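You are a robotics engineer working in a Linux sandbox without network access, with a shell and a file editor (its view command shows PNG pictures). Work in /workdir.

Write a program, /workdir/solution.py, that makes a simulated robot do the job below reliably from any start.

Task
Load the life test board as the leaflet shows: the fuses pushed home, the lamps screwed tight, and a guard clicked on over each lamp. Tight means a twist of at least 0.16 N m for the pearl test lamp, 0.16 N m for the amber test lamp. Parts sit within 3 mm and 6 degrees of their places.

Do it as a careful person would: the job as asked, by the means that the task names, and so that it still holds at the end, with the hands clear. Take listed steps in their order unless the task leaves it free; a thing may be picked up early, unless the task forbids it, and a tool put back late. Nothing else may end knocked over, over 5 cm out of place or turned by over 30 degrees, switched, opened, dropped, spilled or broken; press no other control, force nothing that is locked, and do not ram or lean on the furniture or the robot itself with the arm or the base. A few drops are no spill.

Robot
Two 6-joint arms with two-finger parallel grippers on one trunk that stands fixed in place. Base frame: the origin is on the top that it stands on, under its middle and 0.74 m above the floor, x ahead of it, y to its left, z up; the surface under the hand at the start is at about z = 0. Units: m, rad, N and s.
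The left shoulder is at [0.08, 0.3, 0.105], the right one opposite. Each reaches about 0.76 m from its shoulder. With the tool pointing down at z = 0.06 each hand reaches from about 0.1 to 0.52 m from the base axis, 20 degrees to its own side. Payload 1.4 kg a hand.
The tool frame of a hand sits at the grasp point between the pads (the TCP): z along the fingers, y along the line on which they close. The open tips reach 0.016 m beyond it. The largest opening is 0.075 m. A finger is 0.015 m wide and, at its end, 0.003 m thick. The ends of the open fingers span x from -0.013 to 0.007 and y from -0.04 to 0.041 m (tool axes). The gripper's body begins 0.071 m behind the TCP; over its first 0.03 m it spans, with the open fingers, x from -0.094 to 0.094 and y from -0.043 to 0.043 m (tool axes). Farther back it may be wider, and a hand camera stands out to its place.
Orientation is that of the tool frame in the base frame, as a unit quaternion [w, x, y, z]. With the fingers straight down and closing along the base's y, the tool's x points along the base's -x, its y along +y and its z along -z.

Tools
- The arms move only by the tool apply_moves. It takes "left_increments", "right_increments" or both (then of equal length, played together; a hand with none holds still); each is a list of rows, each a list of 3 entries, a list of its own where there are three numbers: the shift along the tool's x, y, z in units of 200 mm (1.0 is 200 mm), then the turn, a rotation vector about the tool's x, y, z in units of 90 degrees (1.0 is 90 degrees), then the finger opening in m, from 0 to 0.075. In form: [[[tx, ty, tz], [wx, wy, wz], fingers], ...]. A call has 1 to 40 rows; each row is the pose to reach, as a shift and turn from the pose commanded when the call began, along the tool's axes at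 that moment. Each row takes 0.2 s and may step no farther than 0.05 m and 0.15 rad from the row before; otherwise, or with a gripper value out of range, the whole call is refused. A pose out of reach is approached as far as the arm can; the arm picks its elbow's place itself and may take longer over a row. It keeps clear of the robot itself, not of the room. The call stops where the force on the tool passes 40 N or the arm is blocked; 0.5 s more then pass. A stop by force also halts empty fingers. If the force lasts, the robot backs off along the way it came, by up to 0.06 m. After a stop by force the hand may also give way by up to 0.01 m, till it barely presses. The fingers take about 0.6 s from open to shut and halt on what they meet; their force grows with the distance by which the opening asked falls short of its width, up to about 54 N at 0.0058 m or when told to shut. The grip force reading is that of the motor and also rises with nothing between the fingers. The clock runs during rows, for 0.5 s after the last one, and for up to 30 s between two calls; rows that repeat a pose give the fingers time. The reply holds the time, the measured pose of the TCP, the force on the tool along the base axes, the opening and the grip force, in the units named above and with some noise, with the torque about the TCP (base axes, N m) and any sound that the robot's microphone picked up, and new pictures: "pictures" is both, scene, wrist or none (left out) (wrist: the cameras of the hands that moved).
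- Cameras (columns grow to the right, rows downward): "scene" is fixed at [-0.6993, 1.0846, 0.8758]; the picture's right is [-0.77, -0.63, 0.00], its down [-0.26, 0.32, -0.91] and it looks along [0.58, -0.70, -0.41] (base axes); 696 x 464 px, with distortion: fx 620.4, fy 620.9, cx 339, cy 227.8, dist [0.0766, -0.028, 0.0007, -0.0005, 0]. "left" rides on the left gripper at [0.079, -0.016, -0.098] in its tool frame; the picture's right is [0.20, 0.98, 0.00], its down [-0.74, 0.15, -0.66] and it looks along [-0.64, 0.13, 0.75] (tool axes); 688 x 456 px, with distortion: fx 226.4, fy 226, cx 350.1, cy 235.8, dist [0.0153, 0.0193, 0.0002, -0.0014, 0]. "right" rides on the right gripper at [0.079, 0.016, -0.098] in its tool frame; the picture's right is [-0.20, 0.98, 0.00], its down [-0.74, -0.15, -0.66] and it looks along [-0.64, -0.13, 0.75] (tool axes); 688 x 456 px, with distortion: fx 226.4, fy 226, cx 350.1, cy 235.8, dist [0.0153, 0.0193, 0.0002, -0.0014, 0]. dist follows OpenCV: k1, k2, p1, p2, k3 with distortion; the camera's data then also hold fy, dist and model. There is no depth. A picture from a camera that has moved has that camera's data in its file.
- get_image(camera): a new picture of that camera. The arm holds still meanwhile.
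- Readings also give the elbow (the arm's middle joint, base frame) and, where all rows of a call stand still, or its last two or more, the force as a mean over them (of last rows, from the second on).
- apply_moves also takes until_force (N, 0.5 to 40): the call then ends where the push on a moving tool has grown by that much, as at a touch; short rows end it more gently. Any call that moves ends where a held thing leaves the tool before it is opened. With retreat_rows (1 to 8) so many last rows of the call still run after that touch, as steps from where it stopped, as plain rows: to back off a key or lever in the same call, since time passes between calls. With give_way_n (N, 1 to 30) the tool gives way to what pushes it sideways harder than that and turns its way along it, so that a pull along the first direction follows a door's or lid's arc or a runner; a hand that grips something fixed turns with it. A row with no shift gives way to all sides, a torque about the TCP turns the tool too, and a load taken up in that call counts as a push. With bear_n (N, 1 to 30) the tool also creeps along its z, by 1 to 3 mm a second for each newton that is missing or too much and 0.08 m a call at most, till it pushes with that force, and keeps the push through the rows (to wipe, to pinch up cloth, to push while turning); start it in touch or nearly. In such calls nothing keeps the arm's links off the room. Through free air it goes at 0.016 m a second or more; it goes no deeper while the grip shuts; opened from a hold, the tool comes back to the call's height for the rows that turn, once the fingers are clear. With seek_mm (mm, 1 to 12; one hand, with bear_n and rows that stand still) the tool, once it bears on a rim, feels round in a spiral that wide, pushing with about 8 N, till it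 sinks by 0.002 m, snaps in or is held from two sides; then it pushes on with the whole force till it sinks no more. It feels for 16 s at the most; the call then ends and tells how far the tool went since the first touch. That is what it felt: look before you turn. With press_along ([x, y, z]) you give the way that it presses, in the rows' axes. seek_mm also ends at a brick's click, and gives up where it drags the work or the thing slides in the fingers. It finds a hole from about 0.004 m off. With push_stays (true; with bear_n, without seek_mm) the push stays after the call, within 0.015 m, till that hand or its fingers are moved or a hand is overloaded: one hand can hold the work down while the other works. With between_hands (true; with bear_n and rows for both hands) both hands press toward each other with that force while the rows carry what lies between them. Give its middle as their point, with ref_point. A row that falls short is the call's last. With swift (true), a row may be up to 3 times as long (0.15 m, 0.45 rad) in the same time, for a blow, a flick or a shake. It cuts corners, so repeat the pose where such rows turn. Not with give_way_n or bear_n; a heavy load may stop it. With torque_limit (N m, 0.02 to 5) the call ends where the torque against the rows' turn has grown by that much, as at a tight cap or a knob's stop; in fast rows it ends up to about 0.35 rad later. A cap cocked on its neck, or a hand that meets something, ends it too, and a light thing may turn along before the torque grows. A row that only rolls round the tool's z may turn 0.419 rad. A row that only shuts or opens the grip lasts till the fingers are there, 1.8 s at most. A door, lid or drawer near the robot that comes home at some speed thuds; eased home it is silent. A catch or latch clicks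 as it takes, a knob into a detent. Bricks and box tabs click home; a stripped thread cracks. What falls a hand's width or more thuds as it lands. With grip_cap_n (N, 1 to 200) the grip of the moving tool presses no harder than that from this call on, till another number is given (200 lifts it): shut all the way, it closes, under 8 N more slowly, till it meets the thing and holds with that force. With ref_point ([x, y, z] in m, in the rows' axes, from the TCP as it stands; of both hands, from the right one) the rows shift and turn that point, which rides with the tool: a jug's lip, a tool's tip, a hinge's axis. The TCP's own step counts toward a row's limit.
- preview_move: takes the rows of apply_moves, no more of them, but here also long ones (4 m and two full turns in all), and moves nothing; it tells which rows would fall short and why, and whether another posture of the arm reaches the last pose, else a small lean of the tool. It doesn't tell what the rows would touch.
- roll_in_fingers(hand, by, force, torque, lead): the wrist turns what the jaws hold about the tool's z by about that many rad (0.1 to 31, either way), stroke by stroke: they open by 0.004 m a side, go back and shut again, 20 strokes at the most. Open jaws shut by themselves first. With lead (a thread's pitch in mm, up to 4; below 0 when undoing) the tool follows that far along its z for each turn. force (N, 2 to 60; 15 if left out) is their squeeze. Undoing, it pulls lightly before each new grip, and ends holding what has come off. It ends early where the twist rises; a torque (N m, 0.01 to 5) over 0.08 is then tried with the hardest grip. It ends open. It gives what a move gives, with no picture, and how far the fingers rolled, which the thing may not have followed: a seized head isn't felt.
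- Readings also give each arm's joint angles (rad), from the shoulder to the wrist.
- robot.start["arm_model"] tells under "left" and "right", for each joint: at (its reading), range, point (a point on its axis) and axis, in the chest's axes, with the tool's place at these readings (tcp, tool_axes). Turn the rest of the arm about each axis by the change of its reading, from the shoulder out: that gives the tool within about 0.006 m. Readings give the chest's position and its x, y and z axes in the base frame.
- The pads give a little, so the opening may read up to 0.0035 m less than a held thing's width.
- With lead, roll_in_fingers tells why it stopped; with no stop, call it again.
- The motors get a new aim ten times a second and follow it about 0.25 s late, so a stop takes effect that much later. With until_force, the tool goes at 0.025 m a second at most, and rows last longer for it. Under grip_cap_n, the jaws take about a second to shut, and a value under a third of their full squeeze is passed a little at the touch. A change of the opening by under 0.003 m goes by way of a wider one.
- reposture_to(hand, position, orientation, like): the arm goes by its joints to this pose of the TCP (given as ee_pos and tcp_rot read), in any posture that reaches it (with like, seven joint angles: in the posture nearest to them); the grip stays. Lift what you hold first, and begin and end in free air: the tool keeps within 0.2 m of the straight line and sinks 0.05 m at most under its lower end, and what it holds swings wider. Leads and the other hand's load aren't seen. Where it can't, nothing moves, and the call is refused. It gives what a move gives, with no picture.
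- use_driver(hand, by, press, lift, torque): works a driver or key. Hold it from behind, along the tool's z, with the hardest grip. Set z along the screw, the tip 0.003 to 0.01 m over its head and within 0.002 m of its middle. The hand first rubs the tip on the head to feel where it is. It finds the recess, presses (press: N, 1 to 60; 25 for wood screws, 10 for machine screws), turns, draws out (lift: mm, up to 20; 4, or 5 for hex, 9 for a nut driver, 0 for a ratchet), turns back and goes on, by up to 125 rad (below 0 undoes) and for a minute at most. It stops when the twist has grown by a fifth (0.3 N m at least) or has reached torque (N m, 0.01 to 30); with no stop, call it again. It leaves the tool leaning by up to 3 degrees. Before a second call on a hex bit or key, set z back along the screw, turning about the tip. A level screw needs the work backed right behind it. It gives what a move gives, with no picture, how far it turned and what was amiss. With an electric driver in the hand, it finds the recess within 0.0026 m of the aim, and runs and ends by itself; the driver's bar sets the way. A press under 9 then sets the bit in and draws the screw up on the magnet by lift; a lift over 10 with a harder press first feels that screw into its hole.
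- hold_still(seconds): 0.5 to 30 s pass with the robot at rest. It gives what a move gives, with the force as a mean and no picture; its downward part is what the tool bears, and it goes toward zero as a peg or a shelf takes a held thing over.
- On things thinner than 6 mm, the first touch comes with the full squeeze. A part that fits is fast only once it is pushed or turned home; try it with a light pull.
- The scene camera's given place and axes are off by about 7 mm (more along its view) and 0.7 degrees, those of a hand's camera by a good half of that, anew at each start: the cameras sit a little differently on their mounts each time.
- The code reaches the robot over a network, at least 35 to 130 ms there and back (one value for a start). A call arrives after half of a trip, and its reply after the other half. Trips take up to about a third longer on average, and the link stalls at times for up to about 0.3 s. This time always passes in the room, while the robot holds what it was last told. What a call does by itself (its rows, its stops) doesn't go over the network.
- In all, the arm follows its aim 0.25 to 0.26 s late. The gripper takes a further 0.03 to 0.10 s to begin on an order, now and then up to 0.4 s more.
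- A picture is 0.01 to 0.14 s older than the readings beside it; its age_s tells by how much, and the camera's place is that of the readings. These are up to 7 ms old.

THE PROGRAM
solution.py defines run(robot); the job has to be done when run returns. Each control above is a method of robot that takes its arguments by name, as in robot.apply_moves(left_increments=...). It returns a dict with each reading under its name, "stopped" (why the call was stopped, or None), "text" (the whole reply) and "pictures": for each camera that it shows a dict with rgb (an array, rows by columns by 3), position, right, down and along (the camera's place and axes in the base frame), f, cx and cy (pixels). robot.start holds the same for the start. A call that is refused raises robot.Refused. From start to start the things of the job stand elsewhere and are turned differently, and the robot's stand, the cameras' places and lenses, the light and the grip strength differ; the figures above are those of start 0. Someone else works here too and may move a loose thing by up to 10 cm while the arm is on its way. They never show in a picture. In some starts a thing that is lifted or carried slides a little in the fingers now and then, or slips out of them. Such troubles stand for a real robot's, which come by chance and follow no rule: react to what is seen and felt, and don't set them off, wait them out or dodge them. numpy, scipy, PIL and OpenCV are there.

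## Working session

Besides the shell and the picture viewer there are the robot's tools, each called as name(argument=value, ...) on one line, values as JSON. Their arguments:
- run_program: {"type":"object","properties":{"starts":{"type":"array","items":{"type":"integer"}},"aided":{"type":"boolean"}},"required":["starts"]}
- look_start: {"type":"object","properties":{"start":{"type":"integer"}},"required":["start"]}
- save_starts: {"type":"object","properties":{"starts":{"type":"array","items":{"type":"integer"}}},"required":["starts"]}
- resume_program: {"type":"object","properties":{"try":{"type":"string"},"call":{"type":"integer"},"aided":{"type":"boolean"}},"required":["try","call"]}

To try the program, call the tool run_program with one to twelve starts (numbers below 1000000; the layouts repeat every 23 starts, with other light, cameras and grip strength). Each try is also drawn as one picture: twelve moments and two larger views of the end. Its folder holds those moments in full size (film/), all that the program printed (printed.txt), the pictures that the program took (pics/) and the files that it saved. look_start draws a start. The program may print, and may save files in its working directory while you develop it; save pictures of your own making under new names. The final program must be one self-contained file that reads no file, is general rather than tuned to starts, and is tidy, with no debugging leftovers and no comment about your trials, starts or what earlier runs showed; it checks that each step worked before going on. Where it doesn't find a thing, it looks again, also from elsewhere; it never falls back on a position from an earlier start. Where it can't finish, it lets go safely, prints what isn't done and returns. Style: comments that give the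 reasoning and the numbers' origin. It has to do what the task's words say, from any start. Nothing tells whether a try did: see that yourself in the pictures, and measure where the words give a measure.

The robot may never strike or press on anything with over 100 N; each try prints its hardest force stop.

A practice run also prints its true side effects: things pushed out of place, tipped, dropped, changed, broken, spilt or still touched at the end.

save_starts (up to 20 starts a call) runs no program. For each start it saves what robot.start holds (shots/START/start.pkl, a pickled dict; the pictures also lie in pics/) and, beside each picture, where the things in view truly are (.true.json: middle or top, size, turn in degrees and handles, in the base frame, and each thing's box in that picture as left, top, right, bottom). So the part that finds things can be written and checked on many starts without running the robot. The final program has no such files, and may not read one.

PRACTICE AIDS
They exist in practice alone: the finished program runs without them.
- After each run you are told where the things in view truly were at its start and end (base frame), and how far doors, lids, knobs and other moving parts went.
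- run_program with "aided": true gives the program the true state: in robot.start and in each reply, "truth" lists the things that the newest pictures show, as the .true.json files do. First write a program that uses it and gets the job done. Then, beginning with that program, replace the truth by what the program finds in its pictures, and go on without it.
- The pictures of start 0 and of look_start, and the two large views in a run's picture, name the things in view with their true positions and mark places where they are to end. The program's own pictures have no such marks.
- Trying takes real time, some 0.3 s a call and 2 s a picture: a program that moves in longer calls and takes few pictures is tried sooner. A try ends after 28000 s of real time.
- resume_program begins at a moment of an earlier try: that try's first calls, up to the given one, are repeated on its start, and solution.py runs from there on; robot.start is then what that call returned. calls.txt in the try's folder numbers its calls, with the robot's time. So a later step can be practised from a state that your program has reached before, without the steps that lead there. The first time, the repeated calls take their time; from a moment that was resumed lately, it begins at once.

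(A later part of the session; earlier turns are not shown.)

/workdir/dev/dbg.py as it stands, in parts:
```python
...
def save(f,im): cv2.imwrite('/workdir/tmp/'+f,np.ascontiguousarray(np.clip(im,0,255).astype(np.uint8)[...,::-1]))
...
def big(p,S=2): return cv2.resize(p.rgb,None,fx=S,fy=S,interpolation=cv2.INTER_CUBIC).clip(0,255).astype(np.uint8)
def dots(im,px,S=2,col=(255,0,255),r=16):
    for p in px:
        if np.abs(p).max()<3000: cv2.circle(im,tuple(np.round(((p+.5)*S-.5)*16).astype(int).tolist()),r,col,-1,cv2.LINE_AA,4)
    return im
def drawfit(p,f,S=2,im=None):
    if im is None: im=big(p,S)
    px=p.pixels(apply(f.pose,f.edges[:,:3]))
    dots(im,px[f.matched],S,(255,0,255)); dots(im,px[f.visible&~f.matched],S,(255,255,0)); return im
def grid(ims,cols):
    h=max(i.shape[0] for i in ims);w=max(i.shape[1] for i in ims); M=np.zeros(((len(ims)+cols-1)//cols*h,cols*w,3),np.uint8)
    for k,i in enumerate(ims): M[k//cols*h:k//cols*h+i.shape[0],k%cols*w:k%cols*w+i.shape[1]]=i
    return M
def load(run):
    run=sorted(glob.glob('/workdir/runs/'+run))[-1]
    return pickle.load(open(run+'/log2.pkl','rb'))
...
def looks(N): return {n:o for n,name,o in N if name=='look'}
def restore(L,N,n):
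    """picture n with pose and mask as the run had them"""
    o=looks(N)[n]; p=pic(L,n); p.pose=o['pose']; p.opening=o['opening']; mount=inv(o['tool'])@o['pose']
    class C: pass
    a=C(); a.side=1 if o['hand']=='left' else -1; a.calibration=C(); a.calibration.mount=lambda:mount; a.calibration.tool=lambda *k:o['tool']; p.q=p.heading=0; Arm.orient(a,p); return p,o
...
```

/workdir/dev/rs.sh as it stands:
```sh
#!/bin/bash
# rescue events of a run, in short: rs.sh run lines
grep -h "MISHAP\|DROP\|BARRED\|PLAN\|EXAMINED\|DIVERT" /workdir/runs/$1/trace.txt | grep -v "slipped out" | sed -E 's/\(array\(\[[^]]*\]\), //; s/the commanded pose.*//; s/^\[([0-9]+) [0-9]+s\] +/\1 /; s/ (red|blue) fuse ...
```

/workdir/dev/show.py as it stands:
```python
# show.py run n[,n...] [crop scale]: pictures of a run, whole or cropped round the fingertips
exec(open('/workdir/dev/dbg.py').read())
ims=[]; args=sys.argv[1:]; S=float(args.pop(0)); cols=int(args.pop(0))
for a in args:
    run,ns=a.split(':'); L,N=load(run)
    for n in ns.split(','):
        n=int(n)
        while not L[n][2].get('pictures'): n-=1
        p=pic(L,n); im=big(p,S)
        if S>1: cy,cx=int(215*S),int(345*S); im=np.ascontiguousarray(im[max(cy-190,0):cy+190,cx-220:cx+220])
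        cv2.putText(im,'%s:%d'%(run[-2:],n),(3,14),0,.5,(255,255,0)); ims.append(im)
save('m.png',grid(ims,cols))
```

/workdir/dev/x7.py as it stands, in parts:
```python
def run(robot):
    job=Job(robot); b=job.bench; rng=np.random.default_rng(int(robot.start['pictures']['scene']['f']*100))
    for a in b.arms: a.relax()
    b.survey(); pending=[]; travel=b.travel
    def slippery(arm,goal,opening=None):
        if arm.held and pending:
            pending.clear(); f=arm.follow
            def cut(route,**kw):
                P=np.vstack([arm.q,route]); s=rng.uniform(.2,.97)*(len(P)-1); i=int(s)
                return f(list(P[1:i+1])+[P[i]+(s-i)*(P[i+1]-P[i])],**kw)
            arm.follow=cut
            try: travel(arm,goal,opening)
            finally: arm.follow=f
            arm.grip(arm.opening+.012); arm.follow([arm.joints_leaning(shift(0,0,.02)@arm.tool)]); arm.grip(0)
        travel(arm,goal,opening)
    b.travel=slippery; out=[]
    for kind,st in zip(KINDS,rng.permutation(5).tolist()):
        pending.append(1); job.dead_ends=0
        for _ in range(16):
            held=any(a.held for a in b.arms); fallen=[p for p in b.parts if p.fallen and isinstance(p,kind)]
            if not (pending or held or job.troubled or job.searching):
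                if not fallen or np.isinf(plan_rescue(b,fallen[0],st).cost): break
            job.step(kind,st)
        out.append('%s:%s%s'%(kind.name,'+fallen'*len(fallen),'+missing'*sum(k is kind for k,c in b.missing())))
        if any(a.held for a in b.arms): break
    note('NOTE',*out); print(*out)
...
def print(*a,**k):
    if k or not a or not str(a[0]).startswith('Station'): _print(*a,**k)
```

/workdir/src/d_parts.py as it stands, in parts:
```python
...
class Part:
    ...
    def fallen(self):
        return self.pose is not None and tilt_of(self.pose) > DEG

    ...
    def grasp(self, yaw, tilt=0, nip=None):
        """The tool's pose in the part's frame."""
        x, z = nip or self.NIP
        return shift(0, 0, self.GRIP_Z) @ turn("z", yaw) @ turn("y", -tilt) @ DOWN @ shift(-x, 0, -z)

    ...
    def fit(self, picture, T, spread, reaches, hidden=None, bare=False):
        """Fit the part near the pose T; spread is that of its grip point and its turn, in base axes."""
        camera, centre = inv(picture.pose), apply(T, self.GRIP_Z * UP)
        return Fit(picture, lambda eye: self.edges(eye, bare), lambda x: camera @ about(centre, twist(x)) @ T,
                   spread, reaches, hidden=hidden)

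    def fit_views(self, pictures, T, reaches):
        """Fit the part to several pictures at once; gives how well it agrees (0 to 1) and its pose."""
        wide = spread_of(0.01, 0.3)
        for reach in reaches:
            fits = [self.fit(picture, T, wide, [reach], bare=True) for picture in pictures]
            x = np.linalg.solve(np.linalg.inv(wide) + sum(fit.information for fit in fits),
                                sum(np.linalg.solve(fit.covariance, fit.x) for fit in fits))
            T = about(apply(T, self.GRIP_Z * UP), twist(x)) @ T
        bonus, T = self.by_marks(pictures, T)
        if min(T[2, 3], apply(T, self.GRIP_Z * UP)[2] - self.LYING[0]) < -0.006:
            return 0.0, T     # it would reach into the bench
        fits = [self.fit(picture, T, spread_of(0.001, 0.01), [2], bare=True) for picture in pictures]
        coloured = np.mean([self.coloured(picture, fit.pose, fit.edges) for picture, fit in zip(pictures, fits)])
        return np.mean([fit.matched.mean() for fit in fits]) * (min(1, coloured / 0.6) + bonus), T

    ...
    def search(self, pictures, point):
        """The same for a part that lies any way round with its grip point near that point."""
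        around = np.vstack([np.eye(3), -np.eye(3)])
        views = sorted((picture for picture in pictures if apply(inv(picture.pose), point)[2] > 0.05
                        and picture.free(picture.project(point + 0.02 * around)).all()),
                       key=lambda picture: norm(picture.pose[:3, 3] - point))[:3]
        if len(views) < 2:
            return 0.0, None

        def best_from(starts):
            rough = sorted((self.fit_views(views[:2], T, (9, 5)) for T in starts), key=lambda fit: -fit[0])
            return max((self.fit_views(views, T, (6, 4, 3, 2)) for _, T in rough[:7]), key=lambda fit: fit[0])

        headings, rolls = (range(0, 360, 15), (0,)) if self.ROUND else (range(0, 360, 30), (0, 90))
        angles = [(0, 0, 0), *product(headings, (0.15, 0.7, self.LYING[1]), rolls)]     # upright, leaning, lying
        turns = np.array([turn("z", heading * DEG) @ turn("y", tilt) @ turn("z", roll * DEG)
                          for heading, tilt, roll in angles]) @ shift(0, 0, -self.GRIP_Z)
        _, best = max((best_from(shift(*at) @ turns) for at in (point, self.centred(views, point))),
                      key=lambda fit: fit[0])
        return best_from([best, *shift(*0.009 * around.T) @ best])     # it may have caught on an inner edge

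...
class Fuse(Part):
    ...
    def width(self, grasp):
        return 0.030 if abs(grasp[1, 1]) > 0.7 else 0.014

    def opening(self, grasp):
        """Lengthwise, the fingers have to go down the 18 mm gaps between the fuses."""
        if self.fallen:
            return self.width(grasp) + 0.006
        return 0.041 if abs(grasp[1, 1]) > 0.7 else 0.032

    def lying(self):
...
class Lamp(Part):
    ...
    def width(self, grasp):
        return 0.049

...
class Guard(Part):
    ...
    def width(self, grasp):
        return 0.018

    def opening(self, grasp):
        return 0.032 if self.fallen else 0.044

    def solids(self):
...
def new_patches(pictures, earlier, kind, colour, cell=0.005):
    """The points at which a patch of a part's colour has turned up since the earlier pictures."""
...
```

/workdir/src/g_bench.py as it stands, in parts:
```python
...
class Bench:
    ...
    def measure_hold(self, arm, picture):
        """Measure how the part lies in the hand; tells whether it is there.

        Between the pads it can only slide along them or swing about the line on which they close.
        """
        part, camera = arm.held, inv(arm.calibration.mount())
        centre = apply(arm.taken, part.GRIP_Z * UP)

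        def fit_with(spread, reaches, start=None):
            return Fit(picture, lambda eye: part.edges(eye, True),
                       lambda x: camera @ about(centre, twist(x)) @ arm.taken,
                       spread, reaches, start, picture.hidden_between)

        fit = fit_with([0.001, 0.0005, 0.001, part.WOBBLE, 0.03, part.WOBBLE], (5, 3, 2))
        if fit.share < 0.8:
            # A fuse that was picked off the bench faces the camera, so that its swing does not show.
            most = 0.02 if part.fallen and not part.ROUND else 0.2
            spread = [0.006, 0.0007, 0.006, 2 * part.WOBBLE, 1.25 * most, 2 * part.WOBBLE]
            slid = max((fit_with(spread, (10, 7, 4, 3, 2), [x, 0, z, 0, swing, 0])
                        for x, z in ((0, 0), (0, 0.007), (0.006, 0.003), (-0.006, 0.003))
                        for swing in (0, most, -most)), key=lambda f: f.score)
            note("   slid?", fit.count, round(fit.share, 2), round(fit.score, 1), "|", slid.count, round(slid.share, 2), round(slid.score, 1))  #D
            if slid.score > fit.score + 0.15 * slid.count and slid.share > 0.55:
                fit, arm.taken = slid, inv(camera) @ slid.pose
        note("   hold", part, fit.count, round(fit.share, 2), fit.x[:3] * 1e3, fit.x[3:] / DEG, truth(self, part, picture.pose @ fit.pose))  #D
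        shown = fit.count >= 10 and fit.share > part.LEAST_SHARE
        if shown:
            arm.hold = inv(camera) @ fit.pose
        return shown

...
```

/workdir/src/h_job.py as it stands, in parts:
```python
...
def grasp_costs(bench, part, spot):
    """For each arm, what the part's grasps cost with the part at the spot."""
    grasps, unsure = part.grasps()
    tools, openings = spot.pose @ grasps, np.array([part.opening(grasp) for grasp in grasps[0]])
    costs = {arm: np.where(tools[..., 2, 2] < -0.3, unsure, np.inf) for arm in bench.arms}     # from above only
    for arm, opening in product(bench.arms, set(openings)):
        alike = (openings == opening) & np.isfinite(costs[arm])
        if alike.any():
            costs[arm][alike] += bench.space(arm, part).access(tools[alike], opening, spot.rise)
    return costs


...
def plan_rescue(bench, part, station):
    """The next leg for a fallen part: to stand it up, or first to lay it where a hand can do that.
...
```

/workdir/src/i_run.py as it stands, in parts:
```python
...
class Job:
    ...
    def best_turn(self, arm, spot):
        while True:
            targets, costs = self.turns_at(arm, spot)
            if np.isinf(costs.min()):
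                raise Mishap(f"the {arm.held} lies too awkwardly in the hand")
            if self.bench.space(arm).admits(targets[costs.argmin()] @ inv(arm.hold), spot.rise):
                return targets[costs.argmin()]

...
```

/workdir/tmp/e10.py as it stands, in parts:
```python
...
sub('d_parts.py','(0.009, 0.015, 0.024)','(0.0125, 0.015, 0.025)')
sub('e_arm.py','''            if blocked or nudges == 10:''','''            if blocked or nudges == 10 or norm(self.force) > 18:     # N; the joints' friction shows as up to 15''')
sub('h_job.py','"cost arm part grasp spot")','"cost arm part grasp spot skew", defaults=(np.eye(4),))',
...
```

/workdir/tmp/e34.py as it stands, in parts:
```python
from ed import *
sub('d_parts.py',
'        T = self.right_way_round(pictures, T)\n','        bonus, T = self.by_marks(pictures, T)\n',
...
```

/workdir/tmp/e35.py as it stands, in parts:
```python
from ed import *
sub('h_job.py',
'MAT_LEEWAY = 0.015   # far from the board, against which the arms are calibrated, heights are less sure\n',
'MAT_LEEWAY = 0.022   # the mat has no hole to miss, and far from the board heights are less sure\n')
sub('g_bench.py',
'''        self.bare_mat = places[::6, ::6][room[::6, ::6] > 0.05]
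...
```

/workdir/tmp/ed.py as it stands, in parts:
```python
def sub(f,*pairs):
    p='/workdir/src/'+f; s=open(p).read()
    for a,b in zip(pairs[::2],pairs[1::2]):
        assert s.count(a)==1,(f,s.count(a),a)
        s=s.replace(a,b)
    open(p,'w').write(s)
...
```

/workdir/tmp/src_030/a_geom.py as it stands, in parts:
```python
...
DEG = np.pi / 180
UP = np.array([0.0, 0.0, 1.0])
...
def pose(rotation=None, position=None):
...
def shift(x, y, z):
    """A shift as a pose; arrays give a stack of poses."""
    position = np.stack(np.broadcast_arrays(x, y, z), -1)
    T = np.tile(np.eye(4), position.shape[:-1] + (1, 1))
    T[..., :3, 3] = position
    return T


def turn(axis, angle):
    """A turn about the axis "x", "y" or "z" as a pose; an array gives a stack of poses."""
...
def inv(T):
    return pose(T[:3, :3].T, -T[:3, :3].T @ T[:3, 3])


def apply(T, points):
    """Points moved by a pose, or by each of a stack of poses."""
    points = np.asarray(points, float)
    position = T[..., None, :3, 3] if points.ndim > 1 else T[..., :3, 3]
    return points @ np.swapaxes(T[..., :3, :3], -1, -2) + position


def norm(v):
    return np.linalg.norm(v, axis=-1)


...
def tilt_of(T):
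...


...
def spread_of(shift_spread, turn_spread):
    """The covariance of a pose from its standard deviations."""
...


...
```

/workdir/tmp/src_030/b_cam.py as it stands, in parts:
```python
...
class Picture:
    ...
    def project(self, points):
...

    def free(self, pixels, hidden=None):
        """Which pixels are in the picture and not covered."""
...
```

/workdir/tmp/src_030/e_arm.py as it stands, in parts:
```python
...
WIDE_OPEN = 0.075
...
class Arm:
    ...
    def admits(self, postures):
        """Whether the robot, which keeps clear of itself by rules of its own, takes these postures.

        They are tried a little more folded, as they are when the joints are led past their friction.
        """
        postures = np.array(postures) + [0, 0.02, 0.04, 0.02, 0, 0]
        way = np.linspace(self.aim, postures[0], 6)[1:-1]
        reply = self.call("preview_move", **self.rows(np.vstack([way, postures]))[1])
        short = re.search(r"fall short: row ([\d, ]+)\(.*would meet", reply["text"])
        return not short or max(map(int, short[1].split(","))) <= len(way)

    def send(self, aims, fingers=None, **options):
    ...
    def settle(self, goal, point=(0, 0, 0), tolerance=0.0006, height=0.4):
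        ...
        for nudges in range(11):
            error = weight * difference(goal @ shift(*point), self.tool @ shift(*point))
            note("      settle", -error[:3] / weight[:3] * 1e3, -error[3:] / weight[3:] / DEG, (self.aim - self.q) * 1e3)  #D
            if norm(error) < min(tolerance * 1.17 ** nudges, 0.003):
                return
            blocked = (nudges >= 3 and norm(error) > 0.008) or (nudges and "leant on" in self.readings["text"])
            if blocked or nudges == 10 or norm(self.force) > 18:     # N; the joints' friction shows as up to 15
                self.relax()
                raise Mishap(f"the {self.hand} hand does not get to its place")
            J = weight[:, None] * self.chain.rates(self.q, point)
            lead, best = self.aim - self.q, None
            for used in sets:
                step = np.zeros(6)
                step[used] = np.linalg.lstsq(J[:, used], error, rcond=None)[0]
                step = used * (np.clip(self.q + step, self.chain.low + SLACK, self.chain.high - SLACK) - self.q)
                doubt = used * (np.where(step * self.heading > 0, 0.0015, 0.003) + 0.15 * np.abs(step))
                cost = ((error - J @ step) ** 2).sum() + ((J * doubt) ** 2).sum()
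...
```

```bash
cd /workdir && for s in 93 96 99 101 107 111; do echo "== $s"; dev/rs.sh 033_start$s 24 | sed -E 's/ (pearl|amber) lamp/ L/g; s/ hand does not get to its place/ stuck/g; s/lies too awkwardly in the hand/awk/g'; done
```

```text
== 93
26 PLAN 2 right L [ 253 -400.9] yaw -30 tilt 8 to 1 [327 -16.8] cost 2 |45 DROP L [324 -17 130.8]|76 EX L 0.92 [0.3, -0.302, 0.066] tilt 0/6.4|76 PLAN 2 right L [ 311 -300.4] yaw 15 tilt 0 to None [ 253 -399.9] cost 0 |103 PLAN 1 left guard [256 275 ] yaw -15 tilt 24 to 0 [326 63.2] cost 17 |124 DROP guard [323 65 248.3]|145 PLAN 3 right L [ 278 -472.9] yaw -30 tilt 8 to 2 [327 -96.8] cost 5 |165 DROP L [ 324 -100 128.8]|196 EX L 0 [0.275, -0.322, 0.035] tilt 124/76.8|196 PLAN 3 right L [ 295 -274.4] yaw -150 tilt -70 to None [ 277 -472.4] cost 15 |209 BARRED|210 BARRED|210 ! L awk|211 ! L awk|212 ! L awk|213 DIVERT 3 [ 327 -176 32 ]|222 ! right arm was stopped in row 5 (right hand): the arm was blocked (hand on something |223 DIVERT None [ 135 -604 11.8]|239 PLAN 3 right L [ 136 -601 ] yaw -165 tilt -44 to None [ 277 -472.4] cost 6 
== 96
26 PLAN 1 right L [ 339 -301.9] yaw 0 tilt 8 to 3 [314 1.6] cost 17 |45 DROP L [315 2 132.1]|76 EX L 0.37 [0.323, -0.46, 0.02] tilt 78/14.7|82 EX L 0.66 [0.323, -0.46, 0.02] tilt 78/73.0|82 PLAN 1 right L [ 304 -439.7] yaw 15 tilt 36 to None [ 336 -298.5] cost 4 |110 PLAN 3 left guard [127 456.8] yaw 105 tilt 18 to 2 [320 81.5] cost 11 |131 DROP guard [322 82 246.7]|159 EX guard 0.47 [0.201, 0.313, 0.028] tilt 94/93.9|159 PLAN 3 left guard [192 356.4] yaw 15 tilt 58 to None [450 190.] cost 18 |168 ! left stuck|175 EX guard 0.46 [0.201, 0.313, 0.028] tilt 94/93.9|175 PLAN 3 left guard [193 356.3] yaw 15 tilt 58 to None [450 190.] cost 20 |184 ! left stuck|191 EX guard 0.44 [0.201, 0.313, 0.028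] tilt 94/94.1|191 PLAN 3 left guard [192 356.2] yaw 15 tilt 70 to None [360 520.] cost 20 |209 ! left stuck|216 EX guard 0.46 [0.201, 0.313, 0.028] tilt 94/93.9|216 PLAN 3 left guard [192 356.3] yaw 15 tilt 58 to None [450 190.] cost 22 |224 ! left stuck|231 EX guard 0.45 [0.201, 0.313, 0.028] tilt 94/93.8|231 PLAN 4 right L [ 336 -300.2] yaw 0 tilt 8 to 3 [314 1.6] cost 13 |253 DROP L [312 -1 130.3]|284 EX L 0.87 [0.4, -0.129, 0.02] tilt 78/75.4|284 PLAN 4 left L [ 345 -176.7] yaw -30 tilt 44 to 0 [330 241.1] cost 11 
== 99
26 PLAN 4 right L [ 368 -292.6] yaw 0 tilt 8 to 3 [320 18.4] cost 21 |46 DROP L [316 22 132.4]|77 EX L 0.88 [0.41, -0.271, 0.043] tilt 78/76.4|77 PLAN 4 right L [ 416 -233.] yaw -15 tilt 24 to None [ 365 -294.1] cost 8 |104 PLAN 2 left guard [135 471.9] yaw 75 tilt 18 to 1 [320 178.4] cost 11 |127 DROP guard [320 178 245 ]|155 EX guard 0.69 [0.179, 0.385, 0.028] tilt 94/94.5|155 PLAN 2 left guard [227 408.9] yaw 60 tilt 80 to None [-17 580 ] lying cost 27 |156 BARRED|156 PLAN 2 left guard [227 408.9] yaw 45 tilt 90 to None [-17 580 ] lying cost 37 |157 BARRED|157 PLAN 5 right L [ 331 -217.6] yaw 15 tilt 8 to 4 [319 -61.6] cost 6 |181 DROP L [318 -63 128.4]|212 EX L 0.93 [0.292, -0.153, 0.02] tilt 78/76.6|212 PLAN 5 right L [ 328 -166.6] yaw 165 tilt -36 to None [ 332 -216 ] cost 6 |238 ! L does not show where it was set
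== 101
26 PLAN 4 right L [ 138 -525.8] yaw -60 tilt 8 to 3 [ 329 -275.6] cost 4 |46 DROP L [ 320 -278 136.8]|77 EX L 0.88 [0.324, -0.28, 0.076] tilt 0/0.5|77 PLAN 2 right guard [162 40 ] yaw 75 tilt 24 to 1 [ 327 -115.6] cost 16 |96 DROP guard [ 324 -117 246.7]|125 EX guard 0.54 [0.16, 0.034, 0.057] tilt 0/0.4|125 PLAN 5 right L [ 168 -455.7] yaw -45 tilt 8 to 4 [ 330 -355.6] cost 2 |144 DROP L [ 328 -355 131 ]
== 107
26 PLAN 4 right L [ 347 -147.9] yaw 30 tilt 24 to 3 [323 119.1] cost 10 |46 DROP L [324 113 130.6]|79 EX L 0.29 [0.308, 0.082, 0.066] tilt 0/71.0|85 EX L 0 [0.308, 0.082, 0.066] tilt 0/6.3|85 PLAN 4 left L [315 79.4] yaw 105 tilt 0 to 1 [317 279 ] cost 1 |109 PLAN 2 left guard [ 95 463.5] yaw 75 tilt 18 to 1 [317 279 ] cost 9 |128 DROP guard [316 280 244.8]|156 EX guard 0.18 [0.203, 0.304, 0.037] tilt 122/39.0|183 EX guard 0.21 [0.203, 0.304, 0.037] tilt 122/37.0|189 EX guard 0.19 [0.203, 0.304, 0.037] tilt 122/7.6|189 PLAN 5 right L [277 -99.5] yaw 45 tilt 16 to 4 [326 39.2] cost 7 |190 BARRED|190 PLAN 5 right L [277 -99.5] yaw 15 tilt 16 to 4 [326 39.2] cost 7 |191 BARRED|191 PLAN 5 right L [277 -99.5] yaw 45 tilt 8 to 4 [326 39.2] cost 7 |192 BARRED|192 PLAN 5 right L [277 -99.5] yaw 75 tilt 16 to 4 [326 39.2] cost 7 |193 BARRED|193 PLAN 5 right L [277 -99.5] yaw 15 tilt 8 to 4 [326 39.2] cost 7 |194 BARRED|194 PLAN 5 right L [203 -88.3] yaw 60 tilt 16 to 4 [326 39.2] cost 7 |195 BARRED|195 PLAN 5 right L [277 -99.5] yaw 105 tilt 16 to 4 [326 39.2] cost 7 |196 BARRED
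== 111
26 PLAN 4 right L [ 348 -445.3] yaw -30 tilt 0 to 3 [ 337 -165.3] cost 5 |46 DROP L [ 339 -166 131.2]|77 EX L 0.78 [0.336, -0.177, 0.072] tilt 25/10.4|77 PLAN 4 right L [ 366 -152.4] yaw -165 tilt 0 to 4 [ 340 -245.2] cost 1 |109 ! right stuck|127 PLAN 2 left guard [347 317.4] yaw 0 tilt 30 to 1 [333 -5.3] cost 15 |151 DROP guard [327 -3 243.6]|179 EX guard 0.69 [0.374, 0.231, 0.057] tilt 0/0.2|225 ! fingers did not close on the L|266 ! fingers did not close on the L|312 ! fingers did not close on the L|359 ! fingers did not close on the L|408 ! fingers did not close on the L|453 ! fingers did not close on the L|508 ! fingers did not close on the L|552 ! fingers did not close on the L
```

```bash
cd /workdir && awk -F'[][ ]' '($2>=77 && $2<=127)||($2>=180 && $2<=268)' runs/033_start111/trace.txt | grep -v "preview\|board\|settle" | cut -c1-150 | head -60; awk -F'[][ ]' '$2>=189 && $2<=191' runs/033_start107/trace.txt | cut -c1-330
```

```text
[77 162s]    EXAMINED pearl lamp 0.78 (array([ 366.3, -152.4,   27.5]), 'TRUE [0.336, -0.177, 0.072] err [10.8  3.9 -1.2] tilt 25/10.4 yaw 57/-165.9')
[77 162s] PLAN 4 right pearl lamp [ 366.3 -152.4] yaw -165 tilt 0 to 4 [ 340.2 -245.2]  cost 1.3 
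[80 174s]    locate pearl lamp 39 0.64 [-0.6 -0.2  1. ] [-5.5  3.  -2.5] TRUE [0.336, -0.177, 0.072] err [ 9.1  1.7 -0.4] tilt 25/5.1 yaw 57/-168.6
[83 178s]    locate pearl lamp 42 0.64 [-0.9 -0.1 -0.2] [-3.6  3.6 -1.4] TRUE [0.336, -0.177, 0.072] err [ 7.   0.4 -0.7] tilt 25/2.8 yaw 57/-169.9
[92 191s]    gripped 0.0473 [-0.1 -0.4 -0.3] [ 0. -2. -3.]
[93 193s]    lifted 0.6599131475862876 0.3407390909817287 0.0473 [ 0.  -0.3 -2.3]
[96 196s]    slid? 32 0.5 12.4 | 40 0.61 22.9
[96 196s]    hold pearl lamp 40 0.61 [-0.3  0.4  0. ] [ 3.5  0.8 -0. ] TRUE [0.318, -0.26, 0.112] err [ 9.4 -0.8 -2. ] tilt 29/4.0 yaw 46/180.0
[98 199s]    slid? 32 0.49 14.6 | 37 0.56 20.5
[98 199s]    hold pearl lamp 37 0.56 [-0.5  0.   0.1] [ 0.5  9.2 -0. ] TRUE [0.314, -0.26, 0.098] err [ 6.4 -0.9 -1.9] tilt 29/9.5 yaw 47/-179.0
[109 215s] MISHAP the right hand does not get to its place
[113 218s]    slid? 34 0.51 15.9 | 43 0.68 27.2
[113 218s]    hold pearl lamp 43 0.68 [-0.4  0.   0.7] [-3.8 16.4  1.2] TRUE [0.315, -0.257, 0.109] err [ 1.3 -1.  -0.7] tilt 21/17.5 yaw 34/165.6
[115 221s]    slid? 30 0.48 13.5 | 53 0.84 42.1
[115 221s]    hold pearl lamp 53 0.84 [ 1.2  0.3 -1.6] [-4.4  1.2  2.4] TRUE [0.32, -0.258, 0.097] err [-1.4  0.4  0.4] tilt 6/5.3 yaw 36/164.5
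[122 232s]    lowered [-0.3 -0.  -0.8] [0.  0.  0.2] [ 0.  -0.5  1. ]
[123 234s]    touched -5.406897489061882 [ 0.6 -1.   0. ]
[127 238s]    locate pearl lamp 32 0.86 [-2.6  0.3 -8.9] [-0.  0.  0.] TRUE [0.323, -0.26, 0.066] err [-1.6  0.3  1.1] tilt 0/0.0 yaw 36/0.0
[127 238s] PLAN 2 left guard [347.5 317.4] yaw 0 tilt 30 to 1 [333.2  -5.3]  cost 15.6 
[182 354s]    locate pearl lamp 33 0.82 [ 1.4 -0.5 -0.3] [-0.  0. -0.] TRUE [0.323, -0.26, 0.066] err [-0.2 -0.3  0.8] tilt 0/0.0 yaw 36/-1.7
[185 359s]    locate pearl lamp 31 0.7 [-0.1 -0.4  0.2] [-0.1 -0.  -0. ] TRUE [0.323, -0.26, 0.066] err [-0.2 -0.7  1. ] tilt 0/0.1 yaw 36/-1.7
[189 364s]    gripped 0.0473 [-0.4  0.3  0.8] [3. 0. 0.]
[191 376s]    stroke 4.15 0.0 [ 0.1 -0.   0. ] [1.3 0.7 2.6]
[198 391s]    gripped 0.0473 [-0.3  0.4  0.3] [ 1. -1.  0.]
[200 403s]    stroke 4.15 -4.2 [ 0.  -0.   0.1] [ 1.8 -0.7  2.4]
[207 418s]    gripped 0.047 [0.2 0.9 0.1] [ 1. -4.  0.]
[209 430s]    stroke 4.15 -8.3 [ 0.  -0.1  0. ] [ 1.8 -1.1  2.3]
[216 444s]    gripped 0.0464 [-0.2 -0.7  0.2] [-1. -3. -3.]
[218 457s]    stroke 4.15 -12.5 [ 0.  -0.   0.1] [ 1.1 -0.5  2.2]
[225 471s]    gripped 0.0462 [-0.9  0.  -0.2] [-2.  0.  1.]
[225 471s] MISHAP the fingers did not close on the pearl lamp
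[230 477s]    locate pearl lamp 23 0.57 [-1.7  1.7  4.2] [ 0. -0.  0.] TRUE [0.323, -0.261, 0.066] err [-1.9  2.  -4.3] tilt 0/0.0 yaw 159/-1.7
[233 482s]    locate pearl lamp 34 0.79 [ 2.3 -2.2  4.7] [-0.1 -0.  -0. ] TRUE [0.323, -0.261, 0.066] err [ 0.3 -0.2  0.4] tilt 0/0.1 yaw 159/-1.7
[238 488s]    gripped 0.0473 [-1.   0.   0.6] [ 3. -4. -3.]
[240 501s]    stroke 4.31 -1.1 [ 0.1 -0.   0. ] [1.7 0.7 1.1]
[248 517s]    gripped 0.0473 [ 0.6 -1.1  0.3] [1. 1. 1.]
[250 530s]    stroke 4.31 -5.4 [0. 0. 0.] [1.  0.  2.1]
[257 545s]    gripped 0.0467 [ 0.4  0.2 -0.7] [ 4. -2. -4.]
[259 557s]    stroke 4.31 -9.7 [-0.  -0.1  0. ] [ 1.2 -0.2  2.4]
[266 572s]    gripped 0.0462 [-0.3  0.8 -0.3] [-1.  2.  0.]
[266 572s] MISHAP the fingers did not close on the pearl lamp
[189 444s]    board right (0, 0.0) [0. 0. 0.] [0. 0. 0.]
[189 444s]    EXAMINED guard 0.19 (array([  67.1, -312. ,   -2. ]), 'TRUE [0.203, 0.304, 0.037] err [-155.2 -600.2   17.5] tilt 122/7.6 yaw 148/118.2')
[189 444s] PLAN 5 right amber lamp [277.9 -99.5] yaw 45 tilt 16 to 4 [326.1  39.2]  cost 7.1 
[190 444s]    <preview_move> {'right hand would fall short': "row 2, 3, 4, 5 (row 2: the arm would meet the robot's body; short by 0.006 m and 0.052 rad; another posture of the arm reaches the last pose)"}
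[190 444s]    BARRED [ 0.8 -0.   1.8  1.   0.1  0. ]
[190 444s] PLAN 5 right amber lamp [277.9 -99.5] yaw 15 tilt 16 to 4 [326.1  39.2]  cost 7.2 
[191 444s]    <preview_move> {'right hand would fall short': "row 2, 3, 4, 5 (row 2: the arm would meet the robot's body; short by 0.013 m and 0.122 rad; another posture of the arm reaches the last pose)"}
[191 444s]    BARRED [ 0.8 -0.   1.8  1.   0.2  0.6]
[191 444s] PLAN 5 right amber lamp [277.9 -99.5] yaw 45 tilt 8 to 4 [326.1  39.2]  cost 7.3 
```

```bash
cd /workdir && awk -F'[][ ]' '($2>=159 && $2<=168)||($2>=191 && $2<=209)' runs/033_start96/trace.txt | grep -v "board\|in reach" | cut -c1-260 | head -30; grep -h "DROP" runs/01[0-9]_*/trace.txt runs/02[2567]_*/trace.txt | cut -c1-60; python3 dev/show.py 0.5 3 033_start96:159,175 033_start107:152,154,156 033_start99:155
```

```text
[159 344s]    EXAMINED guard 0.47 (array([192.6, 356.4,  32.2]), 'TRUE [0.201, 0.313, 0.028] err [-0.5  0.5  0.3] tilt 94/93.9 yaw -78/-67.2')
[159 344s] PLAN 3 left guard [192.6 356.4] yaw 15 tilt 58 to None [450. 190.]  cost 18.6 
[162 355s]    locate guard 49 0.75 [ 0.3 -0.  -0.3] [1.  0.3 0.1] TRUE [0.201, 0.313, 0.028] err [-0.3  0.4  1. ] tilt 94/95.0 yaw -78/-67.1
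[163 357s]       settle [-0.6  1.1  0.5] [0.4 0.3 0.1] [  4.5 -16.8  14.2 -16.2  -9.9  11.6]
[164 359s]       settle [-0.3  0.4 -0.5] [ 0.1 -0.1  0.3] [  4.   -9.5   7.5 -11.1  -5.4  -9.3]
[166 360s]    locate guard 45 0.74 [ 0.  -0.1 -0.5] [ 0.  0. -0.] TRUE [0.201, 0.313, 0.028] err [-0.2  0.3  0.5] tilt 94/95.1 yaw -78/-67.1
[166 360s]       settle [-2.3 -6.7 10.7] [-0.4 -0.3 -1.1] [ 22.7  21.   34.6 -48.1 -13.2  15.9]
[167 362s]       settle [-1.8 -6.  11.4] [ 0.1  0.8 -1.2] [ 43.8  57.8  25.3 -37.8 -12.6  -0.1]
[168 363s] MISHAP the left hand does not get to its place
[191 410s]    EXAMINED guard 0.44 (array([192.9, 356.2,  32.2]), 'TRUE [0.201, 0.313, 0.028] err [-0.3  0.3  0.1] tilt 94/94.1 yaw -78/-67.3')
[191 410s] PLAN 3 left guard [192.9 356.2] yaw 15 tilt 70 to None [360. 520.]  cost 20.9 
[194 421s]    locate guard 37 0.76 [-0.  -0.3  0.1] [0.6 0.2 0.2] TRUE [0.201, 0.313, 0.028] err [-0.5 -0.2  0.7] tilt 94/94.7 yaw -78/-67.0
[195 423s]       settle [-0.9  0.6  0.1] [-0.2  0.2 -0.1] [  5.9  12.3  13.1 -12.8 -12.9   9.6]
[196 424s]       settle [ 0.   0.4 -0.2] [-0.3  0.4 -0.7] [  3.9   7.2   7.3 -11.1  -8.    5.4]
[198 426s]    locate guard 22 0.5 [ 0.7  0.5 -0.4] [-0.   0.  -0.1] TRUE [0.201, 0.313, 0.028] err [0.2 0.4 0.3] tilt 94/94.7 yaw -78/-67.1
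[198 426s]       settle [-3.9  0.   1.9] [ 0.3  0.3 -0.3] [  8.6  13.5  14.1 -20.5 -13.2  15.3]
[199 428s]       settle [-3.6  0.4  1.9] [ 0.3  0.4 -0.4] [ 16.7  16.3   8.5 -28.7 -13.2  16.3]
[200 429s]       settle [-3.4  0.4  2.1] [ 0.3  0.3 -0.5] [ 22.5  19.1   4.3 -31.   -7.5  19.6]
[201 431s]       settle [-3.3  0.5  1.7] [ 0.3  0.3 -0.5] [ 24.   21.1   1.5 -32.9  -4.2  21.7]
[202 432s]       settle [-3.1  0.6  1.8] [ 0.   0.6 -0.4] [ 22.5  13.3   2.7 -37.7  -7.9  19.1]
[203 433s]       settle [-3.1  0.5  1.8] [ 0.1  0.6 -0.3] [ 23.1  18.5   2.1 -38.8 -16.9  12.9]
[204 435s]       settle [-3.1  0.5  1.7] [ 0.1  0.6 -0.3] [ 26.4  21.8   1.  -40.9 -19.8  11.1]
[205 436s]       settle [-2.9  0.6  1.7] [-0.   0.6 -0.1] [ 26.4  24.8   1.5 -44.  -24.4  13.6]
[206 438s]       settle [-2.7  0.5  1.6] [-0.   0.7 -0.3] [ 17.2  23.3   1.  -46.4 -14.7  16. ]
[207 439s]       settle [-2.7  0.2  1.6] [ 0.1  0.9 -0.2] [ 16.6  22.4   4.2 -52.  -11.1  18.8]
[208 440s]       settle [-2.7  0.3  1.7] [ 0.2  0.9 -0.2] [ 23.8  12.2   3.6 -53.6  -5.4  21.9]
[209 441s] MISHAP the left hand does not get to its place
[644 1153s] DROP guard [257.6 142.5 272.8]
[41 74s] DROP red fuse [244.5 -98.1 107.6]
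[57 101s] DROP blue fuse [211.9   8.1 124. ]
[72 125s] DROP pearl lamp [ 337.7 -326.4  194.4]
[89 149s] DROP amber lamp [298.2 -47.8 174.6]
[105 170s] DROP guard [120.7  63.2 190.2]
[42 82s] DROP red fuse [259.2  87.5  85.9]
[57 103s] DROP blue fuse [263.9 163.7  98.5]
[73 126s] DROP pearl lamp [ 335.8 -275.9  160.4]
[90 150s] DROP amber lamp [315.5 147.4 145.9]
[106 180s] DROP guard [334.9 127.6 254.3]
[41 76s] DROP red fuse [227.3 -68.2 136.5]
[62 113s] DROP pearl lamp [ 306.6 -303.1  221.3]
[77 135s] DROP amber lamp [310.8  51.4 166. ]
[95 164s] DROP guard [385.4 204.4 190.6]
[41 81s] DROP red fuse [232.6 152.4 114.5]
[56 101s] DROP blue fuse [240.4 210.5 102. ]
[71 125s] DROP pearl lamp [ 294.5 -154.9  206.6]
[86 156s] DROP amber lamp [330.3 241.9 154.4]
[101 175s] DROP guard [268.7 399.6 188.4]
[116 174s] DROP red fuse [ 245.7 -178.8  109. ]
[622 1107s] DROP guard [253.  129.9 282.1]
[44 89s] DROP red fuse [273.  296.6 101.7]
```

View /workdir/tmp/m.png

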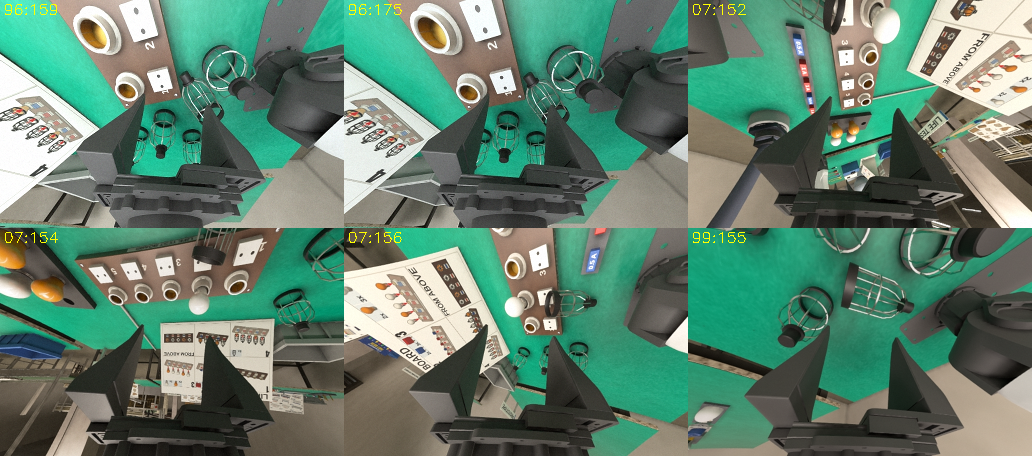

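```bash
cd /workdir/tmp && cat > t_g1.py <<'EOF'
exec(open('/workdir/dev/dbg.py').read())
ims=[]
for run,ns in (('033_start99',(151,153,155)),):
    L,N=load(run); lk=looks(N); later=min(n for n in lk if n>155)
    T=[p[2] for p in lk[later]['parts'] if p[0]=='guard' and tilt_of(p[2])>1][0]
    for n in ns:
        p,o=restore(L,N,n); im=big(p,4); a=np.linspace(0,2*np.pi,40)
        for z,col in ((.04,(255,255,0)),(.06,(255,0,255)),(.08,(255,0,0))): dots(im,p.project(apply(T,np.c_[.0275*np.cos(a),.0275*np.sin(a),0*a+z])),4,col)
        u,v=(p.project(apply(T,.055*UP)[None])[0]*4).astype(int); ims.append(im[max(v-220,0):v+220,max(u-260,0):u+260])
save('m.png',grid(ims,3))
EOF
python3 t_g1.py
```

```text
(no output)
```

View /workdir/tmp/m.png

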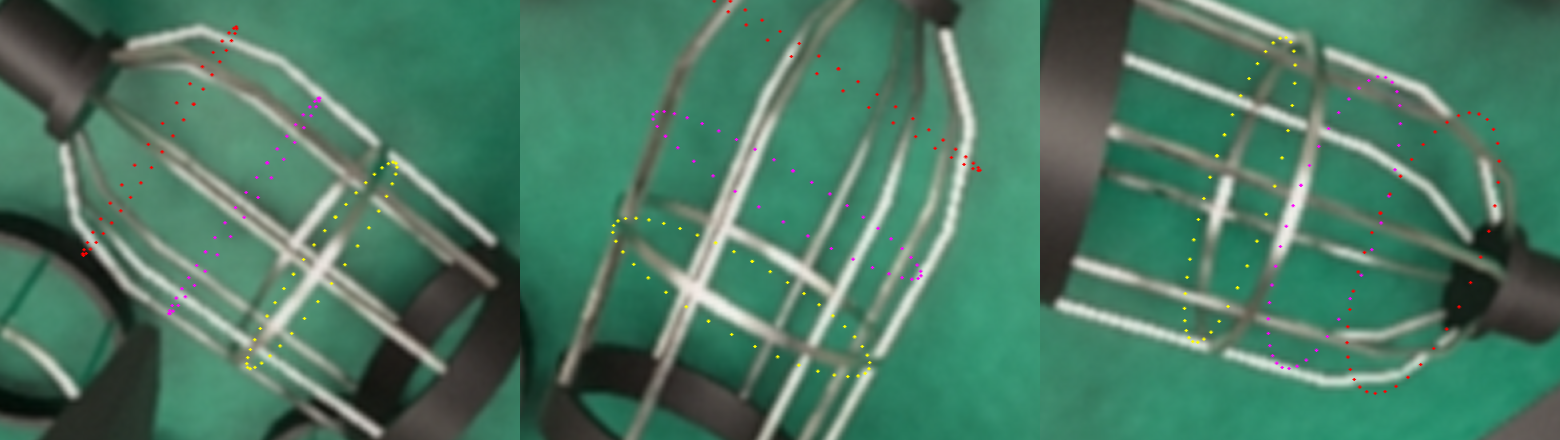

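```bash
cd /workdir/tmp && cat > e36.py <<'EOF'
from ed import *
sub('d_parts.py',
'''        return 0.030 if abs(grasp[1, 1]) > 0.7 else 0.014
''','''        return np.where(np.abs(grasp[..., 1, 1]) > 0.7, 0.030, 0.014)
''',
'''        if self.fallen:
            return self.width(grasp) + 0.006
        return 0.041 if abs(grasp[1, 1]) > 0.7 else 0.032
''','''        return self.width(grasp) + 0.006 if self.fallen else np.maximum(self.width(grasp) + 0.011, 0.032)
''',
'''        return 0.018

    def opening(self, grasp):
        return 0.032 if self.fallen else 0.044
''','''        return np.where(grasp[..., 2, 3] > 0.08, 0.018, 0.057)

    def opening(self, grasp):
        return np.minimum(self.width(grasp) + (0.012 if self.fallen else 0.026), WIDE_OPEN)

    def grasps(self):
        """A fallen one can also be taken round its cage, at the hoop."""
        grasps, unsure = super().grasps()
        if self.fallen:
            tilts = np.kron([-DEG, DEG], [30, 38, 46, 54, 62, 75, 90, 105, 120, 135])[:, None]
            grasps = np.vstack([grasps, shift(0, 0, 0.046 - self.GRIP_Z) @ self.grasp(self.YAWS, tilts, (0, 0.005))])
            unsure = np.vstack([unsure, np.tile((tilts / 0.6) ** 2, len(self.YAWS))])
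        return grasps, unsure
''',
'''        angles = [(0, 0, 0), *product(headings, (0.15, 0.7, self.LYING[1]), rolls)]     # upright, leaning, lying
''','''        tilts = (0.15, 0.7, self.LYING[1], 2.1)     # nearly upright, leaning, lying, head down
        angles = [(0, 0, 0), *product(headings, tilts, rolls)]
''')
sub('h_job.py',
'''np.array([part.opening(grasp) for grasp in grasps[0]])''','part.opening(grasps)',
'set(openings)','np.unique(openings)')
sub('g_bench.py','        centre = apply(arm.taken, part.GRIP_Z * UP)\n','        centre = np.array([part.NIP[0], 0, part.NIP[1]])\n')
sub('e_arm.py',
'''        return not short or max(map(int, short[1].split(","))) <= len(way)
''','''        rows = [int(row) for row in short[1].split(",")] if short else []
        return max(rows, default=0) < len(way) or len(way) in rows     # stuck on the way there, it tells nothing
''')
EOF
python3 e36.py; cd ..; sed 's/zip(KINDS,/zip((Guard,Guard,Guard),/; s/            if not (pending/            if _ and not (pending/' dev/x7.py > dev/x11.py; python3 - <<'EOF'
s=open('/workdir/dev/x11.py').read()
s=s.replace("""                if not fallen or np.isinf(plan_rescue(b,fallen[0],st).cost): break""","""                if not fallen or job.dead_ends or all(np.isinf(plan_rescue(b,f,st).cost) for f in fallen): break""")
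open('/workdir/dev/x11.py','w').write(s)
EOF
dev/mk.sh x11.py; cd tmp; cat > t_g2.py <<'EOF'
exec(open('/workdir/dev/dbg.py').read())
for run,n1,c,k,col in (('033_start107',156,[0.203,0.304,0.037],Guard,'black'),('033_start93',196,[0.275,-0.322,0.035],Lamp,'pearl')):
    L,N=load(run); ns=[n for n in looks(N) if n<=n1]
    ps=[restore(L,N,n)[0] for n in ns[-13:]]; o=looks(N)[ns[-1]]
    B=o['board']; W=shift(.3,round(B[1,3]*20)/20,0)@inv(B); c=apply(inv(W),np.array(c))
    first=[restore(L,N,n)[0] for n in ns[:10]]
    pts=new_patches(ps[:10],first,k,col); print(c,np.array(pts).round(3))
    for pt in pts:
        if norm(pt-c)<.1:
            t=time.time(); a,T=k(col,None).search(ps[:10],pt); print(a,T is not None and tilt_of(T)/DEG,time.time()-t)
            if T is not None: a,T=k(col,None).search(ps,apply(T,k.GRIP_Z*UP)); print('  ',a,tilt_of(T)/DEG)
EOF
OMP_NUM_THREADS=1 python3 t_g2.py
```

```text
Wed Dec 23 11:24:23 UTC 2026
[0.1959 0.2987 0.037 ] [[ 0.255  0.3    0.035]
 [ 0.225  0.265  0.065]
 [ 0.19  -0.405  0.115]
 [ 0.09  -0.38   0.145]
 [ 0.11  -0.505  0.145]
 [ 0.16   0.31   0.025]
 [ 0.535 -0.28   0.135]
 [ 0.225 -0.435  0.055]
 [ 0.14  -0.405  0.125]
 [ 0.115 -0.445  0.045]
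 [ 0.265 -0.395  0.125]
 [ 0.065 -0.32   0.105]
 [ 0.175  0.25   0.145]
 [ 0.585 -0.335  0.115]
 [ 0.59  -0.29   0.115]
 [ 0.125 -0.335  0.135]]
0.18828386652159879 125.3651762871978 5.551697015762329
   0.21317829457364343 142.46194410658984
0.1744186046511628 126.81665467922565 5.7686827182769775
   0.1472267291629109 100.30125999451487
0.1273961901328045 105.34099507318439 5.180444002151489
   0.0 108.50018652403922
[ 0.2791 -0.3189  0.035 ] [[ 0.275 -0.33   0.046]
 [ 0.425  0.55   0.046]
 [ 0.385  0.5    0.09 ]
 [ 0.46   0.58   0.024]
 [ 0.24  -0.3    0.09 ]]
0.8751803751803752 126.11281860074479 4.63195538520813
   0.9587037812844263 125.0189131992712
0.5713418336369157 101.79218278199879 5.107734680175781
   0.9534127759934211 124.75984067589582
```

```bash
cd /workdir/tmp && cat > t_g3.py <<'EOF'
exec(open('/workdir/dev/dbg.py').read())
L,N=load('033_start107'); ns=[n for n in looks(N) if n<=156]
ps=[restore(L,N,n)[0] for n in ns[-13:]]; c=np.array([0.1959,0.2987,0.037]); point=np.array([.16,.31,.025]); g=Guard('black',None)
around = np.vstack([np.eye(3), -np.eye(3)]); ims=[]
for P in (ps[:10],ps):
    views = sorted((p for p in P if apply(inv(p.pose), point)[2] > 0.05 and p.free(p.project(point + 0.02 * around)).all()), key=lambda p: norm(p.pose[:3, 3] - point))[:3]
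    a,T=max((g.fit_views(views,shift(*c)@turn('z',h*DEG)@turn('y',122*DEG)@shift(0,0,-.057),(4,3,2)) for h in range(150,210,5)),key=lambda x:x[0]); print(a,tilt_of(T)/DEG,apply(T,.108*UP))
    T=shift(*c)@turn('z',175*DEG)@turn('y',122*DEG)@shift(0,0,-.057) if a==0 else T
    for p in views:
        x=g.fit(p,T,spread_of(.001,.01),[2],bare=True); u,v=(p.project(c[None])[0]*1.5).astype(int); ims.append(drawfit(p,x,1.5)[max(v-110,0):v+110,max(u-110,0):u+110])
save('m.png',grid(ims,6))
EOF
OMP_NUM_THREADS=1 python3 t_g3.py
```

```text
0.0 122.52744996069949 [0.1556 0.3151 0.0097]
0.0 122.63251808546872 [0.1558 0.3152 0.0091]
```

View /workdir/tmp/m.png

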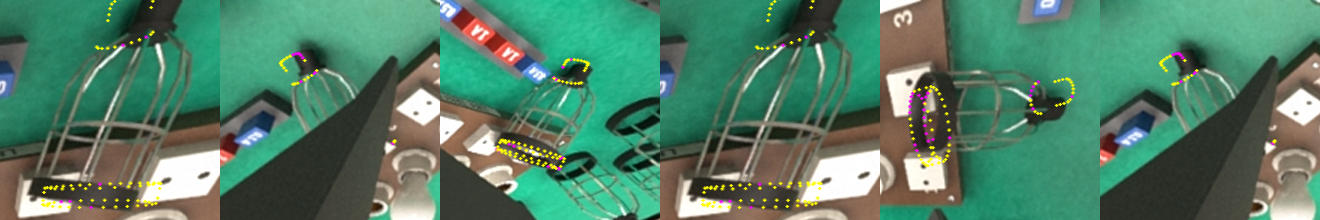

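```bash
cd /workdir/tmp && cat > e37.py <<'EOF'
from ed import *
sub('d_parts.py','apply(T, self.GRIP_Z * UP)[2] - self.LYING[0]) < -0.006','apply(T, self.GRIP_Z * UP)[2] - min(self.LYING[0], self.BLOB)) < -0.006')
EOF
python3 e37.py; OMP_NUM_THREADS=1 python3 t_g2.py | grep -v "^ \["; cd ..; dev/mk.sh x11.py
```

```text
[0.1959 0.2987 0.037 ] [[ 0.255  0.3    0.035]
0.18828386652159879 125.3651762871978 6.285646200180054
   0.16666666666666666 73.30280422691185
0.1744186046511628 126.81665467922565 6.699704170227051
   0.1472267291629109 100.30125999451487
0.5968992248062016 122.46597617592668 5.855751991271973
   0.5980130089993763 122.52716009859789
[ 0.2791 -0.3189  0.035 ] [[ 0.275 -0.33   0.046]
0.8751803751803752 126.11281860074479 4.892665863037109
   0.9587037812844263 125.0189131992712
0.5713418336369157 101.79218278199879 5.067035913467407
   0.9534127759934211 124.75984067589582
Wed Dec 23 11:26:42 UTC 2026
```

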